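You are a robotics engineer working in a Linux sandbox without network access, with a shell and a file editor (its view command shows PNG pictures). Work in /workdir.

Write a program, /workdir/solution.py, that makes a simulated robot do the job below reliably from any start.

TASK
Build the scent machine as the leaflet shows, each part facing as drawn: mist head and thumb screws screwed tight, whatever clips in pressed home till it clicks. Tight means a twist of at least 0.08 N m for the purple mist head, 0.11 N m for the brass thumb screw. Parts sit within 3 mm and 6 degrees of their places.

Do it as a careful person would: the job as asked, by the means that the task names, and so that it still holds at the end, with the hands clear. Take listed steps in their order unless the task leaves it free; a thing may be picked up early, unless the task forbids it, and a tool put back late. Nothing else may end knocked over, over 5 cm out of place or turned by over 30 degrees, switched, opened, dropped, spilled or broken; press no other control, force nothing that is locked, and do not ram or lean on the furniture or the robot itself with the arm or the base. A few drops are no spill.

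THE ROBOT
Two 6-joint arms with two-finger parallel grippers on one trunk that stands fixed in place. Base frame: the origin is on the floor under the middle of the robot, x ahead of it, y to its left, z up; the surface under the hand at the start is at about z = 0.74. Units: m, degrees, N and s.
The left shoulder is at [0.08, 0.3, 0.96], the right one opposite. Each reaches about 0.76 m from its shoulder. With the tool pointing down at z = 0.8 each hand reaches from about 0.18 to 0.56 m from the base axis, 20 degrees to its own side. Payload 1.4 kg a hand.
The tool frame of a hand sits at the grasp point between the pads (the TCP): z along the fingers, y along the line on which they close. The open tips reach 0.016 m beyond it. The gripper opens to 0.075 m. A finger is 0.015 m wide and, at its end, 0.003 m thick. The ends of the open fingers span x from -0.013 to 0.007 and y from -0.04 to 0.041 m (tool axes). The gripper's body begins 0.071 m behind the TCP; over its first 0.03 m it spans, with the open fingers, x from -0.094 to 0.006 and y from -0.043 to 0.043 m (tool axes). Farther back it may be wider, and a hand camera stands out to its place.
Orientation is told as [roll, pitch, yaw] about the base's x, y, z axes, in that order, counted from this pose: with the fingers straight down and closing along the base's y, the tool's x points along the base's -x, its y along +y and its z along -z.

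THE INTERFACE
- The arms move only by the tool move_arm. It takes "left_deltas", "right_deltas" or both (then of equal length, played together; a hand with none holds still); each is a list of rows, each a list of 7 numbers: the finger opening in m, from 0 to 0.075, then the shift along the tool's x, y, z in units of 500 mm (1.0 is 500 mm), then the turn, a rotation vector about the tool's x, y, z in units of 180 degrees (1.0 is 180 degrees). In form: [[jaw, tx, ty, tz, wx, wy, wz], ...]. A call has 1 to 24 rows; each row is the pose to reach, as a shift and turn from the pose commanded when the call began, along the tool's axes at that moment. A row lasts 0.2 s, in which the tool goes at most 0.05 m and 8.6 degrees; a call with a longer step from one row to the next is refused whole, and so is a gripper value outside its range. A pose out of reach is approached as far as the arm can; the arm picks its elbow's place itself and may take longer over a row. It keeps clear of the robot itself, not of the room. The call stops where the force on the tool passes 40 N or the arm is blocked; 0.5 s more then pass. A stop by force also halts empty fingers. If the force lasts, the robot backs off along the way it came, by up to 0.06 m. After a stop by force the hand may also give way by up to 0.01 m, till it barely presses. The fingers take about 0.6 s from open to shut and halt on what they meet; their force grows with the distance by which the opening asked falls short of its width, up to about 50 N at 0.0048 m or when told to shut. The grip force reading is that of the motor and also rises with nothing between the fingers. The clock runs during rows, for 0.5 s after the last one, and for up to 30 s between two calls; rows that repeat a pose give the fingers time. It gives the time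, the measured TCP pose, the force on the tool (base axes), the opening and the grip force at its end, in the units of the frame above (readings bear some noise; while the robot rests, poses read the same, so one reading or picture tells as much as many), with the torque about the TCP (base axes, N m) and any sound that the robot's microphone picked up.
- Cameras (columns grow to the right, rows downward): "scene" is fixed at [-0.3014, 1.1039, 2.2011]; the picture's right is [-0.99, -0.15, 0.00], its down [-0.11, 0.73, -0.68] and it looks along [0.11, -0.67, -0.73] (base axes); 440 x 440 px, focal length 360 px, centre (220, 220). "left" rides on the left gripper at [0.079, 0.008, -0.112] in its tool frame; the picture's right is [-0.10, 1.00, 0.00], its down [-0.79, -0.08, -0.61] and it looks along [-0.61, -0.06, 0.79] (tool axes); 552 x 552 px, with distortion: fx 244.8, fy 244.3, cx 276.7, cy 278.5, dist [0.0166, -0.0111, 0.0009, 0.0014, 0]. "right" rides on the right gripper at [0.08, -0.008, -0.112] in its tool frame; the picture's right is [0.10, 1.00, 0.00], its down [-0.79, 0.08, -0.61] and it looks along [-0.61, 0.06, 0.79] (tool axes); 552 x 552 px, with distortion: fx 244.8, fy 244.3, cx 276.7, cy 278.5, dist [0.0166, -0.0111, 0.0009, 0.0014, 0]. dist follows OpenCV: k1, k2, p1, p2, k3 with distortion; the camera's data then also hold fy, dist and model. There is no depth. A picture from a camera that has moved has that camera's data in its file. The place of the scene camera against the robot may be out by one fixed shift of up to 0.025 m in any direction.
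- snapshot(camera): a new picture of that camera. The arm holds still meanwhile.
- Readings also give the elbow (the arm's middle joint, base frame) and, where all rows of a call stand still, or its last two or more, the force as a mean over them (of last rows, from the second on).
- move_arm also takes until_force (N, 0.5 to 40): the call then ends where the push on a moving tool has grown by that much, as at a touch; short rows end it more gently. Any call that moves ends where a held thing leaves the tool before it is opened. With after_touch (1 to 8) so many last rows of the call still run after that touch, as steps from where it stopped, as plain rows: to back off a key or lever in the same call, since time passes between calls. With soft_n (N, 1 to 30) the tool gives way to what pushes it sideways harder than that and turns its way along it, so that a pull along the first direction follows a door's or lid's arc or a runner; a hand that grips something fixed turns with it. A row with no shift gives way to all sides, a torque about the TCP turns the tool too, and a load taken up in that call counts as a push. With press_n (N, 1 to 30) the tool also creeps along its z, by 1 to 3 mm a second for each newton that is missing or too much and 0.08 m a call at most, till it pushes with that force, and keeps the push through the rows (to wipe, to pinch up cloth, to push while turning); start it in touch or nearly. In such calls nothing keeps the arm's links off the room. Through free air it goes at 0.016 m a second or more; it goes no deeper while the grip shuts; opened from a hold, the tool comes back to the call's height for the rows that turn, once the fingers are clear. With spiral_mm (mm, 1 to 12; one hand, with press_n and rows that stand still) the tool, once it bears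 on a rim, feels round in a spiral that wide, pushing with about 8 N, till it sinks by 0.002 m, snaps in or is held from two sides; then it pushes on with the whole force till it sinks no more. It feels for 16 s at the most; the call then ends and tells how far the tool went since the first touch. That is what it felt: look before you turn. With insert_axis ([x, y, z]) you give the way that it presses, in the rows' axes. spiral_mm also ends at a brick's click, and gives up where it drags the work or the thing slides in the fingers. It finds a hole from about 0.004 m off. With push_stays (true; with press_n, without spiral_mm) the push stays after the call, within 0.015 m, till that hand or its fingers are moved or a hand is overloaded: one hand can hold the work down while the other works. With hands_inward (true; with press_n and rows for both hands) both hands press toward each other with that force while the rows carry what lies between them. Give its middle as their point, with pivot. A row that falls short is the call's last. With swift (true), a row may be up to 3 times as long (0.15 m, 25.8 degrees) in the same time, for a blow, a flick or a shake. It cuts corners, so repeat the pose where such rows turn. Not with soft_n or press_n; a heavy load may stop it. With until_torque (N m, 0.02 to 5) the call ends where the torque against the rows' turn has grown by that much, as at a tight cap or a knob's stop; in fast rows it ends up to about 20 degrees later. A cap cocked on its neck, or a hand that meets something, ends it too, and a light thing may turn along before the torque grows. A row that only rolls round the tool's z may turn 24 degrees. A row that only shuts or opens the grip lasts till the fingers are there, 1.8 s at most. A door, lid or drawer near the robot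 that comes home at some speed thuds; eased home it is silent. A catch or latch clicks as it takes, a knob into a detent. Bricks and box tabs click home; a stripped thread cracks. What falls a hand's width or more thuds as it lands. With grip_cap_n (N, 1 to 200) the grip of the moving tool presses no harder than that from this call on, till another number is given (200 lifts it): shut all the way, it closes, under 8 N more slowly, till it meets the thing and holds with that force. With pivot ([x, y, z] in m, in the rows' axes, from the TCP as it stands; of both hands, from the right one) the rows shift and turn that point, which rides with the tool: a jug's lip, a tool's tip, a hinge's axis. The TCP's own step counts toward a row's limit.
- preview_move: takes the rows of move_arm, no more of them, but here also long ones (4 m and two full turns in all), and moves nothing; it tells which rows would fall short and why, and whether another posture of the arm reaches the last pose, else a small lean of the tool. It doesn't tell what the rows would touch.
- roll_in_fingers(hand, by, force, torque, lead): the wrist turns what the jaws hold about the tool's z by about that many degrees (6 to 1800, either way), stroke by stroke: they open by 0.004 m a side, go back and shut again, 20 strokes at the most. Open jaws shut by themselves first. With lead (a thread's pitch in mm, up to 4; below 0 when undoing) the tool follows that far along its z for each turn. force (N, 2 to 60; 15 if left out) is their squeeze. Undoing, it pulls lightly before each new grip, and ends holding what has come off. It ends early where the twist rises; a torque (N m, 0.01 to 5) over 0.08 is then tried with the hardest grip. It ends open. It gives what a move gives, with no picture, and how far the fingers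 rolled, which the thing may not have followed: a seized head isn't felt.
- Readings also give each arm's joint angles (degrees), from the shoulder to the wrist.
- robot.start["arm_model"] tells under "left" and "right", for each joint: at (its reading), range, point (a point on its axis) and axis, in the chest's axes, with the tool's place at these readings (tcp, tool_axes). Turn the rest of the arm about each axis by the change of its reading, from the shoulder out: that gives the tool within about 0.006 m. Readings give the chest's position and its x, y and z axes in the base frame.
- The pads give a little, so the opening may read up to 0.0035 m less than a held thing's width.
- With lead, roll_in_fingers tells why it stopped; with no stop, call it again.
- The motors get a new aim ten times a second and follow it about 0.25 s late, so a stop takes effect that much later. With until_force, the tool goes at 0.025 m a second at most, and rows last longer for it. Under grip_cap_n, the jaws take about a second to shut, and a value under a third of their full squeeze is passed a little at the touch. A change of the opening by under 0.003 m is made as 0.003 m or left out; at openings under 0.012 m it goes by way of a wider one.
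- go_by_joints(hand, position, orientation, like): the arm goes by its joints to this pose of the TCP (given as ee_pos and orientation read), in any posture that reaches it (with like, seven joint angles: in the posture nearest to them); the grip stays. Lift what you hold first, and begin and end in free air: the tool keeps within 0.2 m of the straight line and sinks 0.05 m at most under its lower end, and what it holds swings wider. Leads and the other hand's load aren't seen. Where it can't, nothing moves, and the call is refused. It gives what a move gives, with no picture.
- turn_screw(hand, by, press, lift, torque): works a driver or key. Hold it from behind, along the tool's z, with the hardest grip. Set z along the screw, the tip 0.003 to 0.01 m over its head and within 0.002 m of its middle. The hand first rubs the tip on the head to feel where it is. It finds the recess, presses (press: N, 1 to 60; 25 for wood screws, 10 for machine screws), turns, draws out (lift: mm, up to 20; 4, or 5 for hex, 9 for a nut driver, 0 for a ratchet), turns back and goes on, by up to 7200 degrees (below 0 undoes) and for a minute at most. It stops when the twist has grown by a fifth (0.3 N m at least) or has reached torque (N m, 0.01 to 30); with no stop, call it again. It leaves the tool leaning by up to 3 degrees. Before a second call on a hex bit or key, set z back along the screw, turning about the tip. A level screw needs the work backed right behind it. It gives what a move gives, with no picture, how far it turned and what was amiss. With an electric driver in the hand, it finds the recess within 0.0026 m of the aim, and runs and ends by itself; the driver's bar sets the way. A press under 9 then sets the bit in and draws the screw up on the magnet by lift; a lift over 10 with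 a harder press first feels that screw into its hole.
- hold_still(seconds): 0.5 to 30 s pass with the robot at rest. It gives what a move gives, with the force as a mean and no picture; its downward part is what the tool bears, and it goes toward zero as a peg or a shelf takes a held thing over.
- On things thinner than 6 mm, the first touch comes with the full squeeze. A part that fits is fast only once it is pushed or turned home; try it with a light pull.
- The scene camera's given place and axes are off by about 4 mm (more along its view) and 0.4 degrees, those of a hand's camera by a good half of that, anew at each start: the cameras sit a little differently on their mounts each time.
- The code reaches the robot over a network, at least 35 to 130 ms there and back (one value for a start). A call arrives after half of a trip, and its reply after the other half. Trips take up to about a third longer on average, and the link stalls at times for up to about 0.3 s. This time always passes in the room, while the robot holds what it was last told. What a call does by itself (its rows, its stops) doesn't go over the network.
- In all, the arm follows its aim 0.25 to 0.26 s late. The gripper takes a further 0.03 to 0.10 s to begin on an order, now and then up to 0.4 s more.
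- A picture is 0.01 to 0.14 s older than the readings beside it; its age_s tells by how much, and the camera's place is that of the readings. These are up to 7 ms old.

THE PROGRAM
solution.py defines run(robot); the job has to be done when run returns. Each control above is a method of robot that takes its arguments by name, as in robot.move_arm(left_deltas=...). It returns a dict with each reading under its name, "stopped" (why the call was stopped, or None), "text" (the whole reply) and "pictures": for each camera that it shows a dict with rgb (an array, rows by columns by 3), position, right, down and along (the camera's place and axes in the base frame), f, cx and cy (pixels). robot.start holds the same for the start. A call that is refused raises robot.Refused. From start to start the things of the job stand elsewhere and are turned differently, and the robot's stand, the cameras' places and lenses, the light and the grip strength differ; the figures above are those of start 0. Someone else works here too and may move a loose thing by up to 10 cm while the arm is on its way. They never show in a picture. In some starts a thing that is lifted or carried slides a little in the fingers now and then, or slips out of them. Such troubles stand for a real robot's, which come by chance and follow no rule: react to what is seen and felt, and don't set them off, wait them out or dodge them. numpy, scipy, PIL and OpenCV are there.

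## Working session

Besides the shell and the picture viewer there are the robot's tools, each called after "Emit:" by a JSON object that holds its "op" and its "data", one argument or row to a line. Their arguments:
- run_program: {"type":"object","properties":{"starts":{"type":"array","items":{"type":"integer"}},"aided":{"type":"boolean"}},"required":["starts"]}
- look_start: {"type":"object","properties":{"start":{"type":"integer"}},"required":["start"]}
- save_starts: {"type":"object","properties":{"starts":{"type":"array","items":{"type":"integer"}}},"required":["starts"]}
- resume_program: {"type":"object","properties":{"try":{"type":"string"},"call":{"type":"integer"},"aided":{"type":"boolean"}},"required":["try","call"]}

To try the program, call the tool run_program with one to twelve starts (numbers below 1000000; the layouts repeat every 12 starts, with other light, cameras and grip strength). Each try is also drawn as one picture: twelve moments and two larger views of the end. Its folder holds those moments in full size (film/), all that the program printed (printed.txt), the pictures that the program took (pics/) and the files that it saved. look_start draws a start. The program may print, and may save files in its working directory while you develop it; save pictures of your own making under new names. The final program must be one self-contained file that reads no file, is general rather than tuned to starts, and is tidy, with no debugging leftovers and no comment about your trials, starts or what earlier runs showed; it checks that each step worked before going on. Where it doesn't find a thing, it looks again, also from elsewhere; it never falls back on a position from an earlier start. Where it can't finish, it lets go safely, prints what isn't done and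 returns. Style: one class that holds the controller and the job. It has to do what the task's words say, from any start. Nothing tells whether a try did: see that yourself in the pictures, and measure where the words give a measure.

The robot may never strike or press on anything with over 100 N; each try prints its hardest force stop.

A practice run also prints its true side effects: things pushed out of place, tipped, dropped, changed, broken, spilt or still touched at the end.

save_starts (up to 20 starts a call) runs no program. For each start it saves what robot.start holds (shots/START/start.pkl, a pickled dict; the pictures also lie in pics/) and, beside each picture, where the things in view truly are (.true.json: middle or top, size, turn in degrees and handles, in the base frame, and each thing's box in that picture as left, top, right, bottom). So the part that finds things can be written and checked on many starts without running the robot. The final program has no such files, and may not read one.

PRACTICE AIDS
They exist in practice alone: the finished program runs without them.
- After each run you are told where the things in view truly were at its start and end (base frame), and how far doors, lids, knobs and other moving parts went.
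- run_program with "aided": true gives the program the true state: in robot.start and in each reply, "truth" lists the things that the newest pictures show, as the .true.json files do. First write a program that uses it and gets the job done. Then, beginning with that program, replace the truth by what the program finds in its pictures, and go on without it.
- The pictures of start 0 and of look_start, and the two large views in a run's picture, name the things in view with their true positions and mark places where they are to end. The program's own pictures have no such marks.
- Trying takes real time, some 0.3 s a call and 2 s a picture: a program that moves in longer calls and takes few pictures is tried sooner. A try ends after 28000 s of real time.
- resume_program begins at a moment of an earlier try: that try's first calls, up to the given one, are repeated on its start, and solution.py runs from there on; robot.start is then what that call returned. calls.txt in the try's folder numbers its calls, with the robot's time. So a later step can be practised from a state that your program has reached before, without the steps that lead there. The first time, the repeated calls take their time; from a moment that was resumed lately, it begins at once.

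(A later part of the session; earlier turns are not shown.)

```bash
cd /workdir; wc -l src/*.py dev/*.py; ls runs | tail -30
```

```text
   277 src/a_geom.py
    85 src/b_shapes.py
   108 src/c_vision.py
   170 src/d_search.py
    43 src/m_class.py
   111 src/n_see.py
   112 dev/base.py
     6 dev/build.py
    21 dev/calib0.py
    29 dev/collect.py
   109 dev/eng.py
    32 dev/fitch.py
    13 dev/fitch2.py
     8 dev/fitch3.py
    17 dev/fitfinger.py
    33 dev/fitfinger2.py
    33 dev/fittray.py
    15 dev/geo0.py
    28 dev/kin0.py
    19 dev/leaf.py
   794 dev/main.py
    14 dev/mont.py
    58 dev/off.py
    10 dev/show_truth.py
     9 dev/t1.py
    29 dev/t_cal.py
    14 dev/truth.py
    10 dev/vw.py
  2207 total
002_start1
003_start0
004_start0
005_start0
006_start0
006_start8
007_start0
007_start2
007_start3
008_start0
009_start0
009_start5
011_start24
011_start25
011_start26
011_start27
011_start28
011_start29
011_start30
011_start31
011_start32
011_start33
011_start34
011_start35
```

```bash
cd /workdir; cat src/a_geom.py src/b_shapes.py
```

```text
"""Builds the scent machine with two arms, guided by the hand cameras.

Lengths are in mm and angles in degrees, in the robot's base axes with the table top at z = 0.
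Poses are 4x4 matrices; most helpers also take stacks of them.
"""
from functools import lru_cache
from types import SimpleNamespace

import cv2
import numpy as np
from numpy.linalg import inv, norm
from scipy.ndimage import distance_transform_edt
from scipy.optimize import least_squares
from scipy.spatial.transform import Rotation

# ---------------------------------------------------------------- rigid motions


def at(x=0.0, y=0.0, z=0.0):
    """A pure shift."""
    p = np.stack(np.broadcast_arrays(x, y, z), -1)
    T = np.zeros(p.shape[:-1] + (4, 4)) + np.eye(4)
    T[..., :3, 3] = p
    return T


def about(axis, degrees):
    """A pure turn about the x, y or z axis."""
    a, k = np.radians(degrees), "xyz".index(axis)
    i, j = (k + 1) % 3, (k + 2) % 3
    T = np.zeros(np.shape(a) + (4, 4)) + np.eye(4)
    T[..., i, i] = T[..., j, j] = np.cos(a)
    T[..., j, i], T[..., i, j] = np.sin(a), -np.sin(a)
    return T


def apply(T, points):
    return points @ np.swapaxes(T[..., :3, :3], -1, -2) + T[..., None, :3, 3]


def nudged(T, step):
    """T shifted by step[:3] and turned about its own origin by the rotation vector step[3:]."""
    step = np.asarray(step, float)
    turn = Rotation.from_rotvec(step[..., 3:].reshape(-1, 3), degrees=True).as_matrix()
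    out = at(*np.moveaxis(T[..., :3, 3] + step[..., :3], -1, 0))
    out[..., :3, :3] = turn.reshape(step.shape[:-1] + (3, 3)) @ T[..., :3, :3]
    return out


def step_between(A, B):
    """The step with which nudged() takes A to B."""
    turn = B[..., :3, :3] @ np.swapaxes(A[..., :3, :3], -1, -2)
    w = Rotation.from_matrix(turn.reshape(-1, 3, 3)).as_rotvec(degrees=True)
    return np.concatenate([B[..., :3, 3] - A[..., :3, 3], w.reshape(turn.shape[:-1])], -1)


def apart(A, B):
    """Distance and angle between two poses."""
    step = step_between(A, B)
    return norm(step[..., :3], axis=-1), norm(step[..., 3:], axis=-1)


def unit(v):
    return v / (norm(v, axis=-1, keepdims=True) + 1e-12)


def slope(v):
    """The angle of a unit vector from straight up."""
    return np.degrees(np.arccos(np.clip(v[..., 2], -1, 1)))


def levelled(T, z):
    """T set upright at the height z."""
    return at(T[0, 3], T[1, 3], z) @ about("z", np.degrees(np.arctan2(T[1, 0], T[0, 0])))


def spread(shift, turn):
    """A pose covariance from standard deviations (numbers, or one for each axis)."""
    return np.diag(np.r_[np.ones(3) * shift, np.ones(3) * turn] ** 2)


def carried(cov, T):
    """A pose covariance in the axes that T leads to."""
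    R = np.kron(np.eye(2), T[:3, :3])
    return R @ cov @ R.T


# ---------------------------------------------------------------- the arms

SIDE = {"left": 1.0, "right": -1.0}
OTHER = {"left": "right", "right": "left"}
TABLE_HEIGHT = 740.0
DOWN = about("y", 180)
JOINT_MIN = np.array([-148.0, -88, 2, -88, 2, -118])
JOINT_MAX = np.array([173.0, 118, 175, 88, 178, 118])
SHOULDER_X, SHOULDER_Y, SHOULDER_Z, SHOULDER_OUT = 60.0, 300.0, 220.0, 20.0
UPPER_ARM, FOREARM, FOREARM_RISE, WRIST = 264.0, 245.0, 60.0, 74.0
WRIST_TO_TCP = np.array([44.0, 0.0, 166.3])


def forward(hand, q):
    """The tool pose for six joint angles."""
    s = SIDE[hand]
    q1, q2, q3, q4, q5, q6 = np.moveaxis(np.asarray(q, float), -1, 0)
    return (at(SHOULDER_X, s * SHOULDER_Y, SHOULDER_Z) @ about("z", -s * q1) @ at(SHOULDER_OUT)
            @ about("y", q2) @ at(z=UPPER_ARM) @ about("y", q3 - 90) @ at(FOREARM, 0, FOREARM_RISE)
            @ about("y", q4 - 90) @ at(z=-WRIST) @ about("x", s * (q5 - 90)) @ about("z", s * q6)
            @ DOWN @ at(*WRIST_TO_TCP))


def inverse(hand, T):
    """Joint angles for a tool pose, and the room left to the limits (below 0: out of reach)."""
    s, R = SIDE[hand], T[..., :3, :3]
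    wrist = T[..., :3, 3] - R @ WRIST_TO_TCP - [SHOULDER_X, s * SHOULDER_Y, SHOULDER_Z]
    heading = np.arctan2(wrist[..., 1], wrist[..., 0])
    c, n = np.cos(heading), np.sin(heading)

    def in_arm_plane(v):
        return v[..., 0] * c + v[..., 1] * n, v[..., 1] * c - v[..., 0] * n, v[..., 2]

    out, left, up = in_arm_plane(R[..., 2])
    roll, pitch = np.arcsin(np.clip(left, -1, 1)), np.arctan2(-out, -up)
    cp, sp = np.cos(pitch), np.sin(pitch)
    out, left, up = in_arm_plane(-R[..., 0])
    spin = np.arctan2(left * np.cos(roll) + (out * sp + up * cp) * np.sin(roll), out * cp - up * sp)
    reach = np.hypot(wrist[..., 0], wrist[..., 1]) - SHOULDER_OUT + WRIST * sp
    height = wrist[..., 2] + WRIST * cp
    lower, span = np.hypot(FOREARM, FOREARM_RISE), np.hypot(reach, height)
    bend = np.arccos(np.clip((span ** 2 - UPPER_ARM ** 2 - lower ** 2) / (2 * UPPER_ARM * lower), -1, 1))
    q2 = np.arctan2(reach, height) - np.arctan2(lower * np.sin(bend), UPPER_ARM + lower * np.cos(bend))
    q3 = bend + np.arctan2(FOREARM_RISE, FOREARM)
    q = np.degrees(np.stack([-s * heading, q2, q3, pitch + np.pi - q2 - q3, np.pi / 2 + s * roll, s * spin], -1))
    return q, np.minimum(np.minimum(q - JOINT_MIN, JOINT_MAX - q).min(-1), UPPER_ARM + lower - span)


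def joint_errors(errors, q):
    """What the joint readings miss: an offset each, and the give of the arm under its own weight."""
    upper = np.sin(np.radians(q[..., 1]))
    lower = np.sin(np.radians(q[..., 1] + q[..., 2] - 10))
    tool = np.sin(np.radians(q[..., 1] + q[..., 2] + q[..., 3]))
    load = np.stack([upper + 0.6 * lower + 0.25 * tool, lower + 0.4 * tool, tool], -1)
    out = errors[:6] + 0 * q
    out[..., 1:4] += errors[6:9] * load
    return out


def true_pose(hand, errors, q):
    """Where the tool truly is. errors: 6 joint offsets, 3 gives, the arm's shift, the fingers' nudge."""
    return at(*errors[9:12]) @ forward(hand, q + joint_errors(errors, q)) @ nudged(np.eye(4), errors[12:])


def joints_for(hand, errors, T):
    """The joint readings at which the tool is truly at T, and the room left to the limits."""
    q, room = inverse(hand, at(*-errors[9:12]) @ T @ inv(nudged(np.eye(4), errors[12:])))
    q = q - joint_errors(errors, q - errors[:6])
    return q, np.minimum(room, np.minimum(q - JOINT_MIN, JOINT_MAX - q).min(-1))


# ---------------------------------------------------------------- solids made of convex pieces


def prism(low, high, colour, sharp=True, rims=True):
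    """A convex piece between two rings of corners, both counter-clockwise seen from the second."""
    return SimpleNamespace(corners=np.array([low, high], float), colour=colour, sharp=sharp, rims=rims)


def rectangle(x0, x1, y0, y1, z):
    return [(x0, y0, z), (x1, y0, z), (x1, y1, z), (x0, y1, z)]


def box(length, width, z0, z1, colour, x=0.0, y=0.0):
    sides = x - length / 2, x + length / 2, y - width / 2, y + width / 2
    return prism(rectangle(*sides, z0), rectangle(*sides, z1), colour)


def rounded_box(length, width, radius, z0, z1, colour):
    a = np.radians(np.arange(4)[:, None] * 90 + [0, 45, 90]).ravel()
    middles = np.repeat([(1, 1), (-1, 1), (-1, -1), (1, -1)], 3, 0) * [length / 2 - radius, width / 2 - radius]
    ring = middles + radius * np.c_[np.cos(a), np.sin(a)]
    return prism(np.c_[ring, 0 * a + z0], np.c_[ring, 0 * a + z1], colour, sharp=False)


def cylinder(diameter, z0, z1, colour, x=0.0, y=0.0, top=None):
    a = np.radians(np.arange(0, 360, 18) + 9)
    rings = [np.c_[x + 0.504 * d * np.cos(a), y + 0.504 * d * np.sin(a), 0 * a + z]
             for d, z in ((diameter, z0), (top or diameter, z1))]
    return prism(*rings, colour, sharp=False)


def disc(diameter, z, colour, x=0.0, y=0.0):
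    """A round mark or hole on an upper face."""
    return cylinder(diameter, z - 0.8, z + 0.1, colour, x, y)


def patch(length, width, z, colour, x=0.0, y=0.0):
    """A square-cornered mark or pocket on an upper face."""
    return box(length, width, z - 0.8, z + 0.1, colour, x, y)


def placed(T, pieces):
    return [prism(*apply(T, p.corners), p.colour, p.sharp, p.rims) for p in pieces]


def solid(pieces, spacing=1.5):
    """Bounding planes and edge samples of a union of convex pieces."""
    planes, edges, count = [], [], 0
    for piece in pieces:
        low, high = piece.corners
        n = len(low)
        ring, on = np.arange(n), (np.arange(n) + 1) % n
        side = unit(np.cross(low[on] - low, high - low))
        up = np.tile(unit(np.cross(low[1] - low[0], low[2] - low[1])), (n, 1))
        normals = np.r_[side, up[:1], -up[:1]]
        planes.append(np.resize(np.c_[normals, (normals * np.r_[low, high[:1], low[:1]]).sum(1)], (22, 4)))
        kinds = [(on, on + n, side, side[on], piece.sharp)]
        if piece.rims:
            kinds += [(ring, on, side, -up, True), (ring + n, on + n, side, up, True)]
        edges += [np.c_[a + count, b + count, n1, n2, np.full(n, sharp)] for a, b, n1, n2, sharp in kinds]
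        count += 2 * n
    corners, edges = np.concatenate([p.corners.reshape(-1, 3) for p in pieces]), np.concatenate(edges)
    length = norm(corners[edges[:, 1].astype(int)] - corners[edges[:, 0].astype(int)], axis=1)
    repeats = np.where(edges[:, 8] > 0, np.ceil(length / spacing), np.round(length / spacing)).astype(int)
    repeats[length < 1] = 0
    share = np.concatenate([(np.arange(k) + 0.5) / k for k in repeats if k])
    edges, length = np.repeat(edges, repeats, 0), np.repeat(length / np.maximum(repeats, 1), repeats)
    ends = edges[:, :2].astype(int)
    along = corners[ends[:, 1]] - corners[ends[:, 0]]
    points = corners[ends[:, 0]] + share[:, None] * along
    centres = np.array([p.corners.mean((0, 1)) for p in pieces])
    shape = SimpleNamespace(pieces=pieces, planes=np.array(planes), corners=corners, centres=centres,
                            radii=np.array([norm(p.corners - c, axis=2).max() for p, c in zip(pieces, centres)]),
                            radius=norm(corners, axis=1).max(), templates=None)
    keep = depth_in(shape, points) < 0.3
    shape.points, shape.tangents, shape.lengths = points[keep], unit(along[keep]), length[keep]
    shape.normals, shape.sharp = edges[keep, 2:8].reshape(-1, 2, 3), edges[keep, 8] > 0
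    shape.ends, shape.share = ends[keep], share[keep]  #DBG
    return shape


def depth_in(shape, points):
    """How deep each point lies in a solid; below 0 it is at least that far outside."""
    flat = points.reshape(-1, 3)
    depth = [(planes[:, 3] - flat @ planes[:, :3].T).min(1) for planes in shape.planes]
    return np.max(depth, 0).reshape(points.shape[:-1])


def cast(shape, origins, rays):
    """How far each ray runs till it enters a solid, and which piece it meets there."""
    origins = np.broadcast_to(origins, rays.shape)
    along = rays @ shape.centres.T - (rays * origins).sum(1)[:, None]
    away = (shape.centres ** 2).sum(1) - 2 * origins @ shape.centres.T + (origins ** 2).sum(1)[:, None]
    i, k = np.nonzero(away - along ** 2 < shape.radii ** 2)
    planes = shape.planes[k]
    gap = planes[..., 3] - 0.05 - np.einsum("ijk,ik->ij", planes[..., :3], origins[i])
    rate = np.einsum("ijk,ik->ij", planes[..., :3], rays[i]) + 1e-12
    enter = np.where(rate < 0, gap / rate, 0).max(1)
    hit = enter < np.where(rate > 0, gap / rate, np.inf).min(1)
    run = np.full(along.shape, np.inf)
    run[i[hit], k[hit]] = enter[hit]
    return run.min(1), run.argmin(1)


def skin(pieces, spacing):
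    """Points strewn over the faces of some pieces."""
    points = []
    for piece in pieces:
        low, high = piece.corners
        rings = list(np.linspace(low, high, int(norm(high - low, axis=1).max() / spacing) + 2))
        for cap in piece.corners if piece.rims else ():
            rings += list(np.linspace(cap, cap * 0 + cap.mean(0), int(norm(cap.std(0)) / spacing) + 2)[1:])
        for ring in rings:
            for a, b in zip(ring, np.roll(ring, -1, 0)):
                points += list(np.linspace(a, b, int(norm(b - a) / spacing) + 1, endpoint=False))
    points = np.array(points)
    return points[np.unique(np.round(points / (0.6 * spacing)), axis=0, return_index=True)[1]]


# ---------------------------------------------------------------- the kit and the gripper

DECK, TRAY_FLOOR = 17.0, 6.0


def chassis_pieces():
    pieces = [box(230, 135, 0, 3.5, "grey"), box(221, 122, 3.5, DECK, "grey"),
              patch(37.1, 37.1, DECK, "grey", 70, 25), disc(28, DECK, "grey", -10, 18),
              patch(41, 13, DECK, "grey", -6, -22), patch(41, 9, DECK, "grey", -6, -46),
              patch(51, 3.4, DECK, None, 68, -20),
              cylinder(12, DECK, 74, "grey", 47, -47), cylinder(6, 74, 89, "grey", 47, -47),
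              cylinder(12, DECK, 47.4, "grey", 24, 18), cylinder(6, 47.4, 54.3, "grey", 24, 18)]
    for x, y in ((-32, 48), (98, -48)):
        pieces += [cylinder(13, DECK, 77, "grey", x, y), disc(5.5, 77, None, x, y)]
    for s in (-1, 1):
        pieces += [box(3, 97.5, DECK, 31, "black", -73.2 + 27.5 * s),
                   cylinder(8.6, DECK, 31.8, "black", -73.2, 53.5 * s), cylinder(6, 31.8, 39, "black", -73.2, 53.5 * s)]
        pieces += [box(5.7, width, DECK, 24.5, "black", -73.2 + 19 * s, y)
                   for y, width in ((-47.5, 2.7), (-25.5, 9.9), (0, 9.9), (25.5, 9.9), (47.5, 2.7))]
    return pieces


def tray_pieces(fittings):
    pieces = [box(260, 280, 0, 6, "grey")]
    for s in (-1, 1):
        pieces += [box(260, 3.5, 6, 10, "grey", 0, 138.25 * s), box(3.5, 273, 6, 10, "grey", 128.25 * s)]
    if not fittings:
        return pieces + [box(66, 122, 6, 11, "grey", -83, -70)] + [
            patch(52.4, 10.3, 11, "grey", -83, y) for y in (-115, -85, -55, -25)]
    for x, length, width, top, slot in ((-85, 56, 26, 18, (41.5, 13.5)), (0, 56, 22, 18, (41.5, 9.5)),
                                        (85, 64, 18, 17, (51.5, 3.9))):
        pieces += [box(length, width, 6, top, "grey", x, -100), patch(*slot, top, None, x, -100)]
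    return pieces + [box(80, 24, 6, 20, "grey", 50, -30), disc(6, 20, None, 24, -30), disc(6, 20, None, 76, -30),
                     box(26, 26, 6, 46, "grey", 0, 100), disc(7, 46, None, 0, 100)]


def cover_pieces():
    pieces = [box(224, 129, 0, 77, "white"), box(60, 14, 77, 97, None, 0, -6)]
    return pieces + [disc(d, 77, None, x, y) for d, x, y in ((6, -32, 48), (6, 98, -48), (8, 47, -47), (14, 70, 25))]


UPRIGHT = about("x", 90)  # stands flat pieces on edge, their upper faces toward -y
SHAPES = {
    "parts tray": solid(tray_pieces(False), 3),
    "fittings tray": solid(tray_pieces(True), 3),
    "chassis": solid(chassis_pieces(), 2),
    "cover": solid(cover_pieces(), 2),
    "cell": solid(placed(about("y", 90), [cylinder(14.5, -25, 11, "blue"), cylinder(14.5, 11, 24.5, "white")])),
    "strap": solid([box(16, 120, -5, 5, "red")] + [cylinder(7, -5.1, 5.1, None, 0, y) for y in (-53.5, 53.5)]),
    "card": solid(placed(UPRIGHT, [box(50, 38, -1.2, 1.2, "green"), box(44, 7, -1.3, 1.3, "gold", 0, -15),
                                   box(16, 12, 1.2, 9, "black", -10, 2), box(10, 10, 1.2, 6, "black", 12, 6)])),
    "filter": solid([box(40, 8, -20, 20, "yellow"), box(33, 8.2, -16.5, 16.5, "white")]),
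    "fan": solid(placed(UPRIGHT, [box(40, 40, -6, 6, "black"), cylinder(13, -6.1, 6.1, "white")])),
    "bottle": solid([rounded_box(36, 36, 2.5, -23, 11, "brown"), cylinder(18, 11, 23, "brown")]),
    "pump": solid([cylinder(27, -25, 2, "grey"), cylinder(27, 2, 18, "white"), cylinder(6, 18, 25, "white")]),
    "tube": solid([cylinder(6, -23.5, 13.5, "white"), cylinder(14, 13.5, 23.5, "white")]),
    "bridge": solid([box(50, 14, -7, 7, "orange")]),
    "mist head": solid([cylinder(30, -24, 12, "purple"), cylinder(10, 12, 24, "purple")]),
    "screw": solid([cylinder(5, -12, 0, "brass"), cylinder(20, 0, 12, "brass")]),
    "wheel": solid([cylinder(22, -7, 7, "black")]),
    "nozzle": solid([cylinder(22, -9.5, 1, None), cylinder(22, 1, 9.5, "silver", top=9), disc(5, 9.5, "black")]),
}

# Sections through a finger, from the tip back: z, the span in x, and the span in y beyond half the opening.
FINGER = [(16, -4.5, 6.1, 0, 2.7), (5.6, -15.7, 5.7, 0.25, 5), (-8.4, -27.9, 4.9, 0.9, 8),
          (-28.4, -46.4, 5.2, 2.4, 16), (-50.4, -77.2, 4.9, 3.5, 25.4), (-58, -98, 5, 3.5, 28), (-72, -98, 5, 0, 28)]


def finger_pieces(jaw, sections=len(FINGER)):
    pieces = []
    for s in (-1, 1):
        rings = np.array([rectangle(x0, x1, *sorted((s * (jaw / 2 + y0), s * (jaw / 2 + y1))), z)
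                          for z, x0, x1, y0, y1 in FINGER[:sections]])
        pieces += [prism(rings[0] - [0, 0, 0.9], rings[0], None)]
        pieces += [prism(back, front, None, rims=False) for front, back in zip(rings, rings[1:])]
    return pieces


HAND_BODY = [box(104, 96, -104, -62, None, -44), cylinder(70, -205, -104, None, -44),
             box(34, 44, -140, -98, None, 82), box(80, 30, -150, -122, None, 30)]


JAW_OPEN = 75.0
```

```bash
cd /workdir; cat src/c_vision.py src/d_search.py
```

```text
# ---------------------------------------------------------------- seeing

EDGE_NOISE = 0.6  # pixels, for one of many neighbouring edge samples


def project(view, points):
    """Pixels and depths of points in a view."""
    local = (points - view.T[:3, 3]) @ view.T[:3, :3]
    depth = np.maximum(local[..., 2], 1.0)
    return local[..., :2] / depth[..., None] * view.focal + view.centre, depth


def pick_pixels(image, pixels):
    """The values of an image at the nearest pixels, taken from its border beyond it."""
    k = np.clip(pixels + 0.5, 0, len(image) - 1).astype(np.intp)
    return image[k[..., 1], k[..., 0]]


def in_sight(view, points, things):
    """Which points are inside the picture and hidden neither by the gripper nor by these things."""
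    clear = pick_pixels(view.free, project(view, points)[0]) > 0
    eye = view.T[:3, 3]
    for thing in things:
        i = np.flatnonzero(clear)
        rays, middle = points[i] - eye, thing.T[:3, 3] - eye
        distance = norm(rays, axis=1)
        rays /= distance[:, None]
        near = middle @ middle - (rays @ middle) ** 2 < thing.shape.radius ** 2
        if near.any():
            run = cast(thing.shape, apply(inv(thing.T), eye[None])[0], rays[near] @ thing.T[:3, :3])[0]
            clear[i[near]] = run > distance[near] - 3
    return clear


def visible_edges(view, shape, T, others):
    """The edge samples of a solid that a view shows, and which way is outward at its outline."""
    eye = apply(inv(T), view.T[None, :3, 3])[0]
    rays = shape.points - eye
    facing = np.einsum("ijk,ik->ij", shape.normals, rays) < 0
    i = np.flatnonzero((facing[:, 0] != facing[:, 1]) | facing[:, 0] & shape.sharp)
    i = i[in_sight(view, apply(T, shape.points[i]), others)]
    i = i[cast(shape, eye, unit(rays[i]))[0] > norm(rays[i], axis=1) - 1]
    return i, facing[i, 0] != facing[i, 1]


def match_edges(view, pixels, normals, reach):
    """How far along its normal each sample finds an edge in the picture, and how clear that is."""
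    steps = np.arange(-reach - 1, reach + 1.1, 0.5)
    across = normals[:, None, ::-1] * [0.8, -0.8]
    lines = pixels[:, None] + steps[:, None] * normals[:, None]
    profile = sum(cv2.remap(view.image, (lines + k * across).astype("f4"), None, cv2.INTER_CUBIC) for k in (-1, 0, 1))
    change = norm(profile[:, 2:] - profile[:, :-2], axis=2) / 3
    peaks = (change[:, 1:-1] >= change[:, :-2]) & (change[:, 1:-1] > change[:, 2:])
    merit = peaks * np.sqrt(change[:, 1:-1]) * np.exp(-(steps[2:-2] / reach) ** 2)
    best = merit.argmax(1)
    a, b, c = (change[np.arange(len(best)), best + k] for k in range(3))
    offset = steps[best + 2] + 0.25 * (a - c) / np.minimum(a - 2 * b + c, -1e-6)
    return offset, (merit.max(1) > 0) * np.clip((b - 4) / 12, 0, 1)


def edge_terms(view, shape, T, samples, pivot, reach):
    """For edge samples: how a nudge about the pivot moves them in the picture, and where they should be."""
    i, outline = samples
    points, R = apply(T, shape.points[i]), T[:3, :3]
    pixels, depth = project(view, points)
    rays = points - view.T[:3, 3]
    sideways = unit(np.cross(rays, shape.tangents[i] @ R.T))
    sideways *= np.where((sideways * (shape.normals[i].sum(1) @ R.T)).sum(1) < 0, -1, 1)[:, None]
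    flat = (sideways @ view.T[:3, :3])[:, :2]
    rate = sideways * (view.focal[0] / depth / (norm(flat, axis=1) + 1e-6))[:, None]
    offset, clarity = match_edges(view, pixels, unit(flat), reach)
    size = shape.lengths[i] * view.focal[0] / depth * norm(np.cross(unit(rays), shape.tangents[i] @ R.T), axis=1)
    return np.c_[rate, np.radians(np.cross(points - pivot, rate)), outline], offset, clarity, np.minimum(size / 2, 1)


def fit_edges(pairs, T, cov, reaches=(3, 2, 2, 1.5, 1.5), prior=None):
    """Moves the pose T till the edges fixed to it match the pictures.

    pairs holds (view, solid, its pose in T, things that may hide it). The pose is drawn toward
    prior (T if none) with the covariance cov. A seventh unknown takes up the blur that makes
    outlines seem wider or narrower. Gives the pose, its covariance, the share of the edges that
    were found, and their number.
    """
    prior = T if prior is None else prior
    stiffness = np.diag(np.r_[np.zeros(6), 1 / 0.2 ** 2])
    stiffness[:6, :6] = inv(cov)
    result = SimpleNamespace(T=T, cov=cov, support=0.0, count=0.0, information=np.zeros((6, 6)))
    for k, reach in enumerate(reaches):
        if k % 3 == 0:
            seen = [visible_edges(view, shape, T @ place, others) for view, shape, place, others in pairs]
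        terms = [edge_terms(view, shape, T @ place, samples, T[:3, 3], reach)
                 for (view, shape, place, _), samples in zip(pairs, seen) if len(samples[0])]
        if not terms:
            return result
        J, offset, clarity, size = map(np.concatenate, zip(*terms))
        pull, step = stiffness @ np.r_[step_between(T, prior), 0], np.zeros(7)
        for scale in (reach / 2, reach / 3, reach / 4):
            weight = clarity * size / (1 + ((offset - J @ step) / scale) ** 2) / EDGE_NOISE ** 2
            H = J.T @ (J * weight[:, None]) + stiffness
            step = np.linalg.solve(H, J.T @ (weight * offset) + pull)
        T = nudged(T, step[:6])
    found = np.sqrt(clarity) * (np.abs(offset - J @ step) < 0.8)
    result.T, result.cov, result.count = T, inv(H)[:6, :6], size.sum()
    result.support = (found * size).sum() / (size.sum() + 5)
    result.information = inv(result.cov) - stiffness[:6, :6]
    return result


TABLE_COLOUR = np.array([112.0, 138.0, 117.0])
# Each colour after white balance on the table: hue (None: neutral), its tolerance, ranges of saturation and value.
COLOURS = {
    None: (0, 0, 2, 2, 0, 0),
    "table": (131, 40, 0.11, 0.34, 0.2, 0.9),
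    "grey": (None, 0, -1, 0.27, 0.15, 0.8),
    "white": (None, 0, -1, 0.18, 0.5, 2),
    "silver": (None, 0, -1, 0.16, 0.4, 2),
    "black": (None, 0, -1, 0.4, -1, 0.22),
    "blue": (222, 18, 0.5, 2, 0.15, 2),
    "red": (356, 11, 0.5, 2, 0.2, 2),
    "green": (138, 22, 0.42, 2, 0.12, 2),
    "gold": (70, 35, 0.4, 2, 0.2, 2),
    "yellow": (53, 6, 0.55, 2, 0.35, 2),
    "brass": (43, 9, 0.55, 2, 0.2, 2),
    "orange": (21, 9, 0.72, 2, 0.42, 2),
    "brown": (20, 12, 0.35, 2, 0.2, 0.55),
    "purple": (275, 20, 0.4, 2, 0.15, 2),
}
COLOUR_INDEX = {name: k for k, name in enumerate(COLOURS)}
INNER, OUTER = 64, 48  # template points within and just around an outline


@lru_cache
def colour_table():
    """How well each RGB value, cut to 6 bits a channel, fits each colour."""
    rgb = (np.indices((64, 64, 64)).reshape(3, -1, 1).transpose(1, 2, 0) + 0.5) / 64
    h, s, v = cv2.cvtColor(rgb.astype("f4"), cv2.COLOR_RGB2HSV)[:, 0].T

    def ramp(x):
        return np.clip(x + 0.5, 0, 1)

    red, green, blue = rgb[:, 0].T
    neutral = ramp((0.1 - (green - (red + blue) / 2) / np.maximum(v, 0.3)) / 0.06)
    return np.stack([(neutral if hue is None else ramp((wide - np.abs((h - hue + 180) % 360 - 180)) / (wide / 2 + 1)))
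                     * ramp((s - s0) / (0.04 + 0.2 * abs(s0))) * ramp((s1 - s) / (0.04 + 0.2 * s1))
                     * ramp((v - v0) / (0.02 + 0.3 * abs(v0))) * ramp((v1 - v) / (0.02 + 0.3 * v1))
                     for hue, wide, s0, s1, v0, v1 in COLOURS.values()], 1).astype("f4")


def table_gain(rgb):
    """The channel gains that give the table its usual colour, or None where too little of it shows."""
    pixels = cv2.blur(rgb[:330], (5, 5))[::4, ::4].reshape(-1, 3) + 1.0
    tint = np.log(pixels[:, ::2] / pixels[:, 1:2]) - np.log(TABLE_COLOUR[::2] / TABLE_COLOUR[1])
    fits = (np.abs(tint.mean(1)) < 0.1) & (np.abs(tint).max(1) < 0.22) & (pixels[:, 1] > 70)
    if fits.sum() < 1200:
        return None
    fits &= norm(tint - np.median(tint[fits], 0), axis=1) < 0.07
    return TABLE_COLOUR / np.median(pixels[fits], 0) if fits.sum() > 600 else None


def make_view(picture, gain, T):
    """An undistorted, white-balanced picture with the pose of its camera."""
    K = np.array([[picture["f"], 0, picture["cx"]], [0, picture["fy"], picture["cy"]], [0, 0, 1]])
    size = picture["rgb"].shape[:2]
    lens = cv2.initUndistortRectifyMap(K, np.array(picture["dist"]), None, K, size, cv2.CV_32FC2)[0]
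    image = cv2.remap((picture["rgb"] * gain).astype("f4"), lens, None, cv2.INTER_CUBIC)
    image = cv2.GaussianBlur(image, (0, 0), 0.5)
    bits = np.clip(cv2.GaussianBlur(image, (0, 0), 0.5) / 4, 0, 63).astype("i4")
    free = np.zeros(size, "u1")
    free[6:int(0.625 * size[0]), 6:-6] = 1  # the gripper's body fills the rest
    return SimpleNamespace(image=image, codes=bits[..., 0] << 12 | bits[..., 1] << 6 | bits[..., 2], free=free,
                           T=T, focal=K[[0, 1], [0, 1]], centre=K[:2, 2])


def outline_mask(view, pieces, T, margin):
    """The pixels that some pieces cover, widened by a margin."""
    mask = np.zeros_like(view.free)
    for piece in pieces:
        pixels, depth = project(view, apply(T, piece.corners.reshape(-1, 3)))
        if depth.min() > 15:
            cv2.fillConvexPoly(mask, cv2.convexHull(np.round(pixels).astype("i4")), 1)
    return cv2.dilate(mask, np.ones((2 * margin + 1,) * 2))


@lru_cache
def directions(count=160):
    """Unit vectors spread evenly over the sphere."""
    z, a = 1 - (2 * np.arange(count) + 1) / count, np.arange(count) * np.pi * (3 - 5 ** 0.5)
    return np.c_[np.sqrt(1 - z * z) * np.cos(a), np.sqrt(1 - z * z) * np.sin(a), z]


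def templates(shape):
    """For each viewing direction: points within the solid's outline and just around it, with their colours."""
    if shape.templates is None:
        colours = np.array([COLOUR_INDEX[p.colour] for p in shape.pieces])
        pitch, points, labels = 0.7 + shape.radius / 45, [], []
        for d in directions():
            axes = np.linalg.svd(d[None])[2][1:]
            flat = shape.corners @ axes.T
            a, b = np.meshgrid(*(np.arange(lo - 3 * pitch, hi + 3 * pitch, pitch)
                                 for lo, hi in zip(flat.min(0), flat.max(0))))
            origins = np.c_[a.ravel(), b.ravel()] @ axes + d * shape.radius
            run, piece = cast(shape, origins, -d + 0 * origins)
            hit = np.isfinite(run)
            gap, (row, column) = distance_transform_edt(~hit.reshape(a.shape), return_indices=True)
            nearest = (row * a.shape[1] + column).ravel()
            usable = colours[piece[nearest]] > 0
            usable |= ~usable.any()
            sets = np.flatnonzero(hit & usable), np.flatnonzero(~hit & (gap.ravel() < 2.9) & (usable | ~hit))
            k = np.concatenate([s[np.linspace(0, len(s) - 1, n).astype(int)] for s, n in zip(sets, (INNER, OUTER))])
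            points.append(origins[k] - d * run[nearest[k], None])
            labels.append(colours[piece[nearest[k]]])
        shape.templates = np.array(points), np.array(labels)
    return shape.templates


def likeness(views, shape, T, others=None):
    """How well a solid at each pose explains the colours: 1 if they fill its outline and end there."""
    points, labels = templates(shape)
    total, weights = 0.0, 0.05
    for view in views:
        toward = np.einsum("nij,ni->nj", T[:, :3, :3], view.T[:3, 3] - T[:, :3, 3])
        k = (toward @ directions().T).argmax(1)
        world = apply(T, points[k])
        pixels = np.clip(project(view, world)[0] + 0.5, 0, len(view.free) - 1).astype(np.intp)
        flat = pixels[..., 1] * len(view.free) + pixels[..., 0]
        clear = view.free.take(flat)
        if others is not None:
            clear = in_sight(view, world.reshape(-1, 3), others).reshape(flat.shape)
        fits = colour_table().take(view.codes.take(flat) * len(COLOURS) + labels[k]) * clear
        inner, outer = clear[:, :INNER].sum(1), clear[:, INNER:].sum(1)
        weight = inner / INNER * 200 / np.maximum(norm(toward, axis=1), 150)
        total += weight * (fits[:, :INNER].sum(1) / (inner + 2) - fits[:, INNER:].sum(1) / (outer + 2))
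        weights += weight
    return total / weights


def climb(views, shape, T, sigma, rng, rounds=8, tries=40):
    """Improves each pose by random trials that narrow from round to round; gives poses and scores."""
    for scale in np.geomspace(1, 0.2, rounds):
        steps = rng.normal(size=(len(T), tries, 6)) * sigma * scale
        steps[:, 0] = 0
        scores = likeness(views, shape, nudged(T[:, None], steps).reshape(-1, 4, 4)).reshape(len(T), tries)
        best = np.take_along_axis(steps, np.argsort(-scores)[:, :4, None], 1)
        T = nudged(T, np.average(best, 1, [4, 2, 1, 1]))
    return T, likeness(views, shape, T)


def calibrate(errors, sightings, mounts):
    """Fits the arms' errors and the landmarks' places to all sightings of landmarks; gives the errors."""
    marks = list({id(s.thing): s.thing for s in sightings}.values())
    usual = np.r_[[2.0] * 6, [0.5] * 3, 4, 4, 6, [0.8] * 3, [0.15] * 3]
    stacks = []
    for k, hand in enumerate(SIDE):
        own = [s for s in sightings if s.hand == hand]
        if own:
            stacks.append((k, hand, np.array([s.q for s in own]), np.array([mounts[hand] @ s.seen for s in own]),
                           [[m is s.thing for m in marks].index(True) for s in own],
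                           np.array([np.linalg.cholesky(inv(s.cov)).T for s in own])))

    def places(x):
        return at(*x[36:].reshape(-1, 3).T[:2]) @ about("z", x[38::3])

    def misfit(x):
        parts = [x[:36] / np.tile(usual, 2)]
        for k, hand, q, seen, index, weight in stacks:
            off = step_between(places(x)[index], true_pose(hand, x[18 * k:18 * k + 18], q) @ seen)
            off = np.einsum("nij,nj->ni", weight, off)
            parts.append((off / (1 + (off ** 2).sum(1, keepdims=True) / robust) ** 0.25).ravel())
        return np.concatenate(parts)

    robust = 25.0
    start = [[m.T[0, 3], m.T[1, 3], np.degrees(np.arctan2(m.T[1, 0], m.T[0, 0]))] for m in marks]
    x = least_squares(misfit, np.r_[errors["left"], errors["right"], np.ravel(start)], max_nfev=20).x
    for mark, T in zip(marks, places(x)):
        mark.T = T
    return {"left": x[:18], "right": x[18:36]}
```

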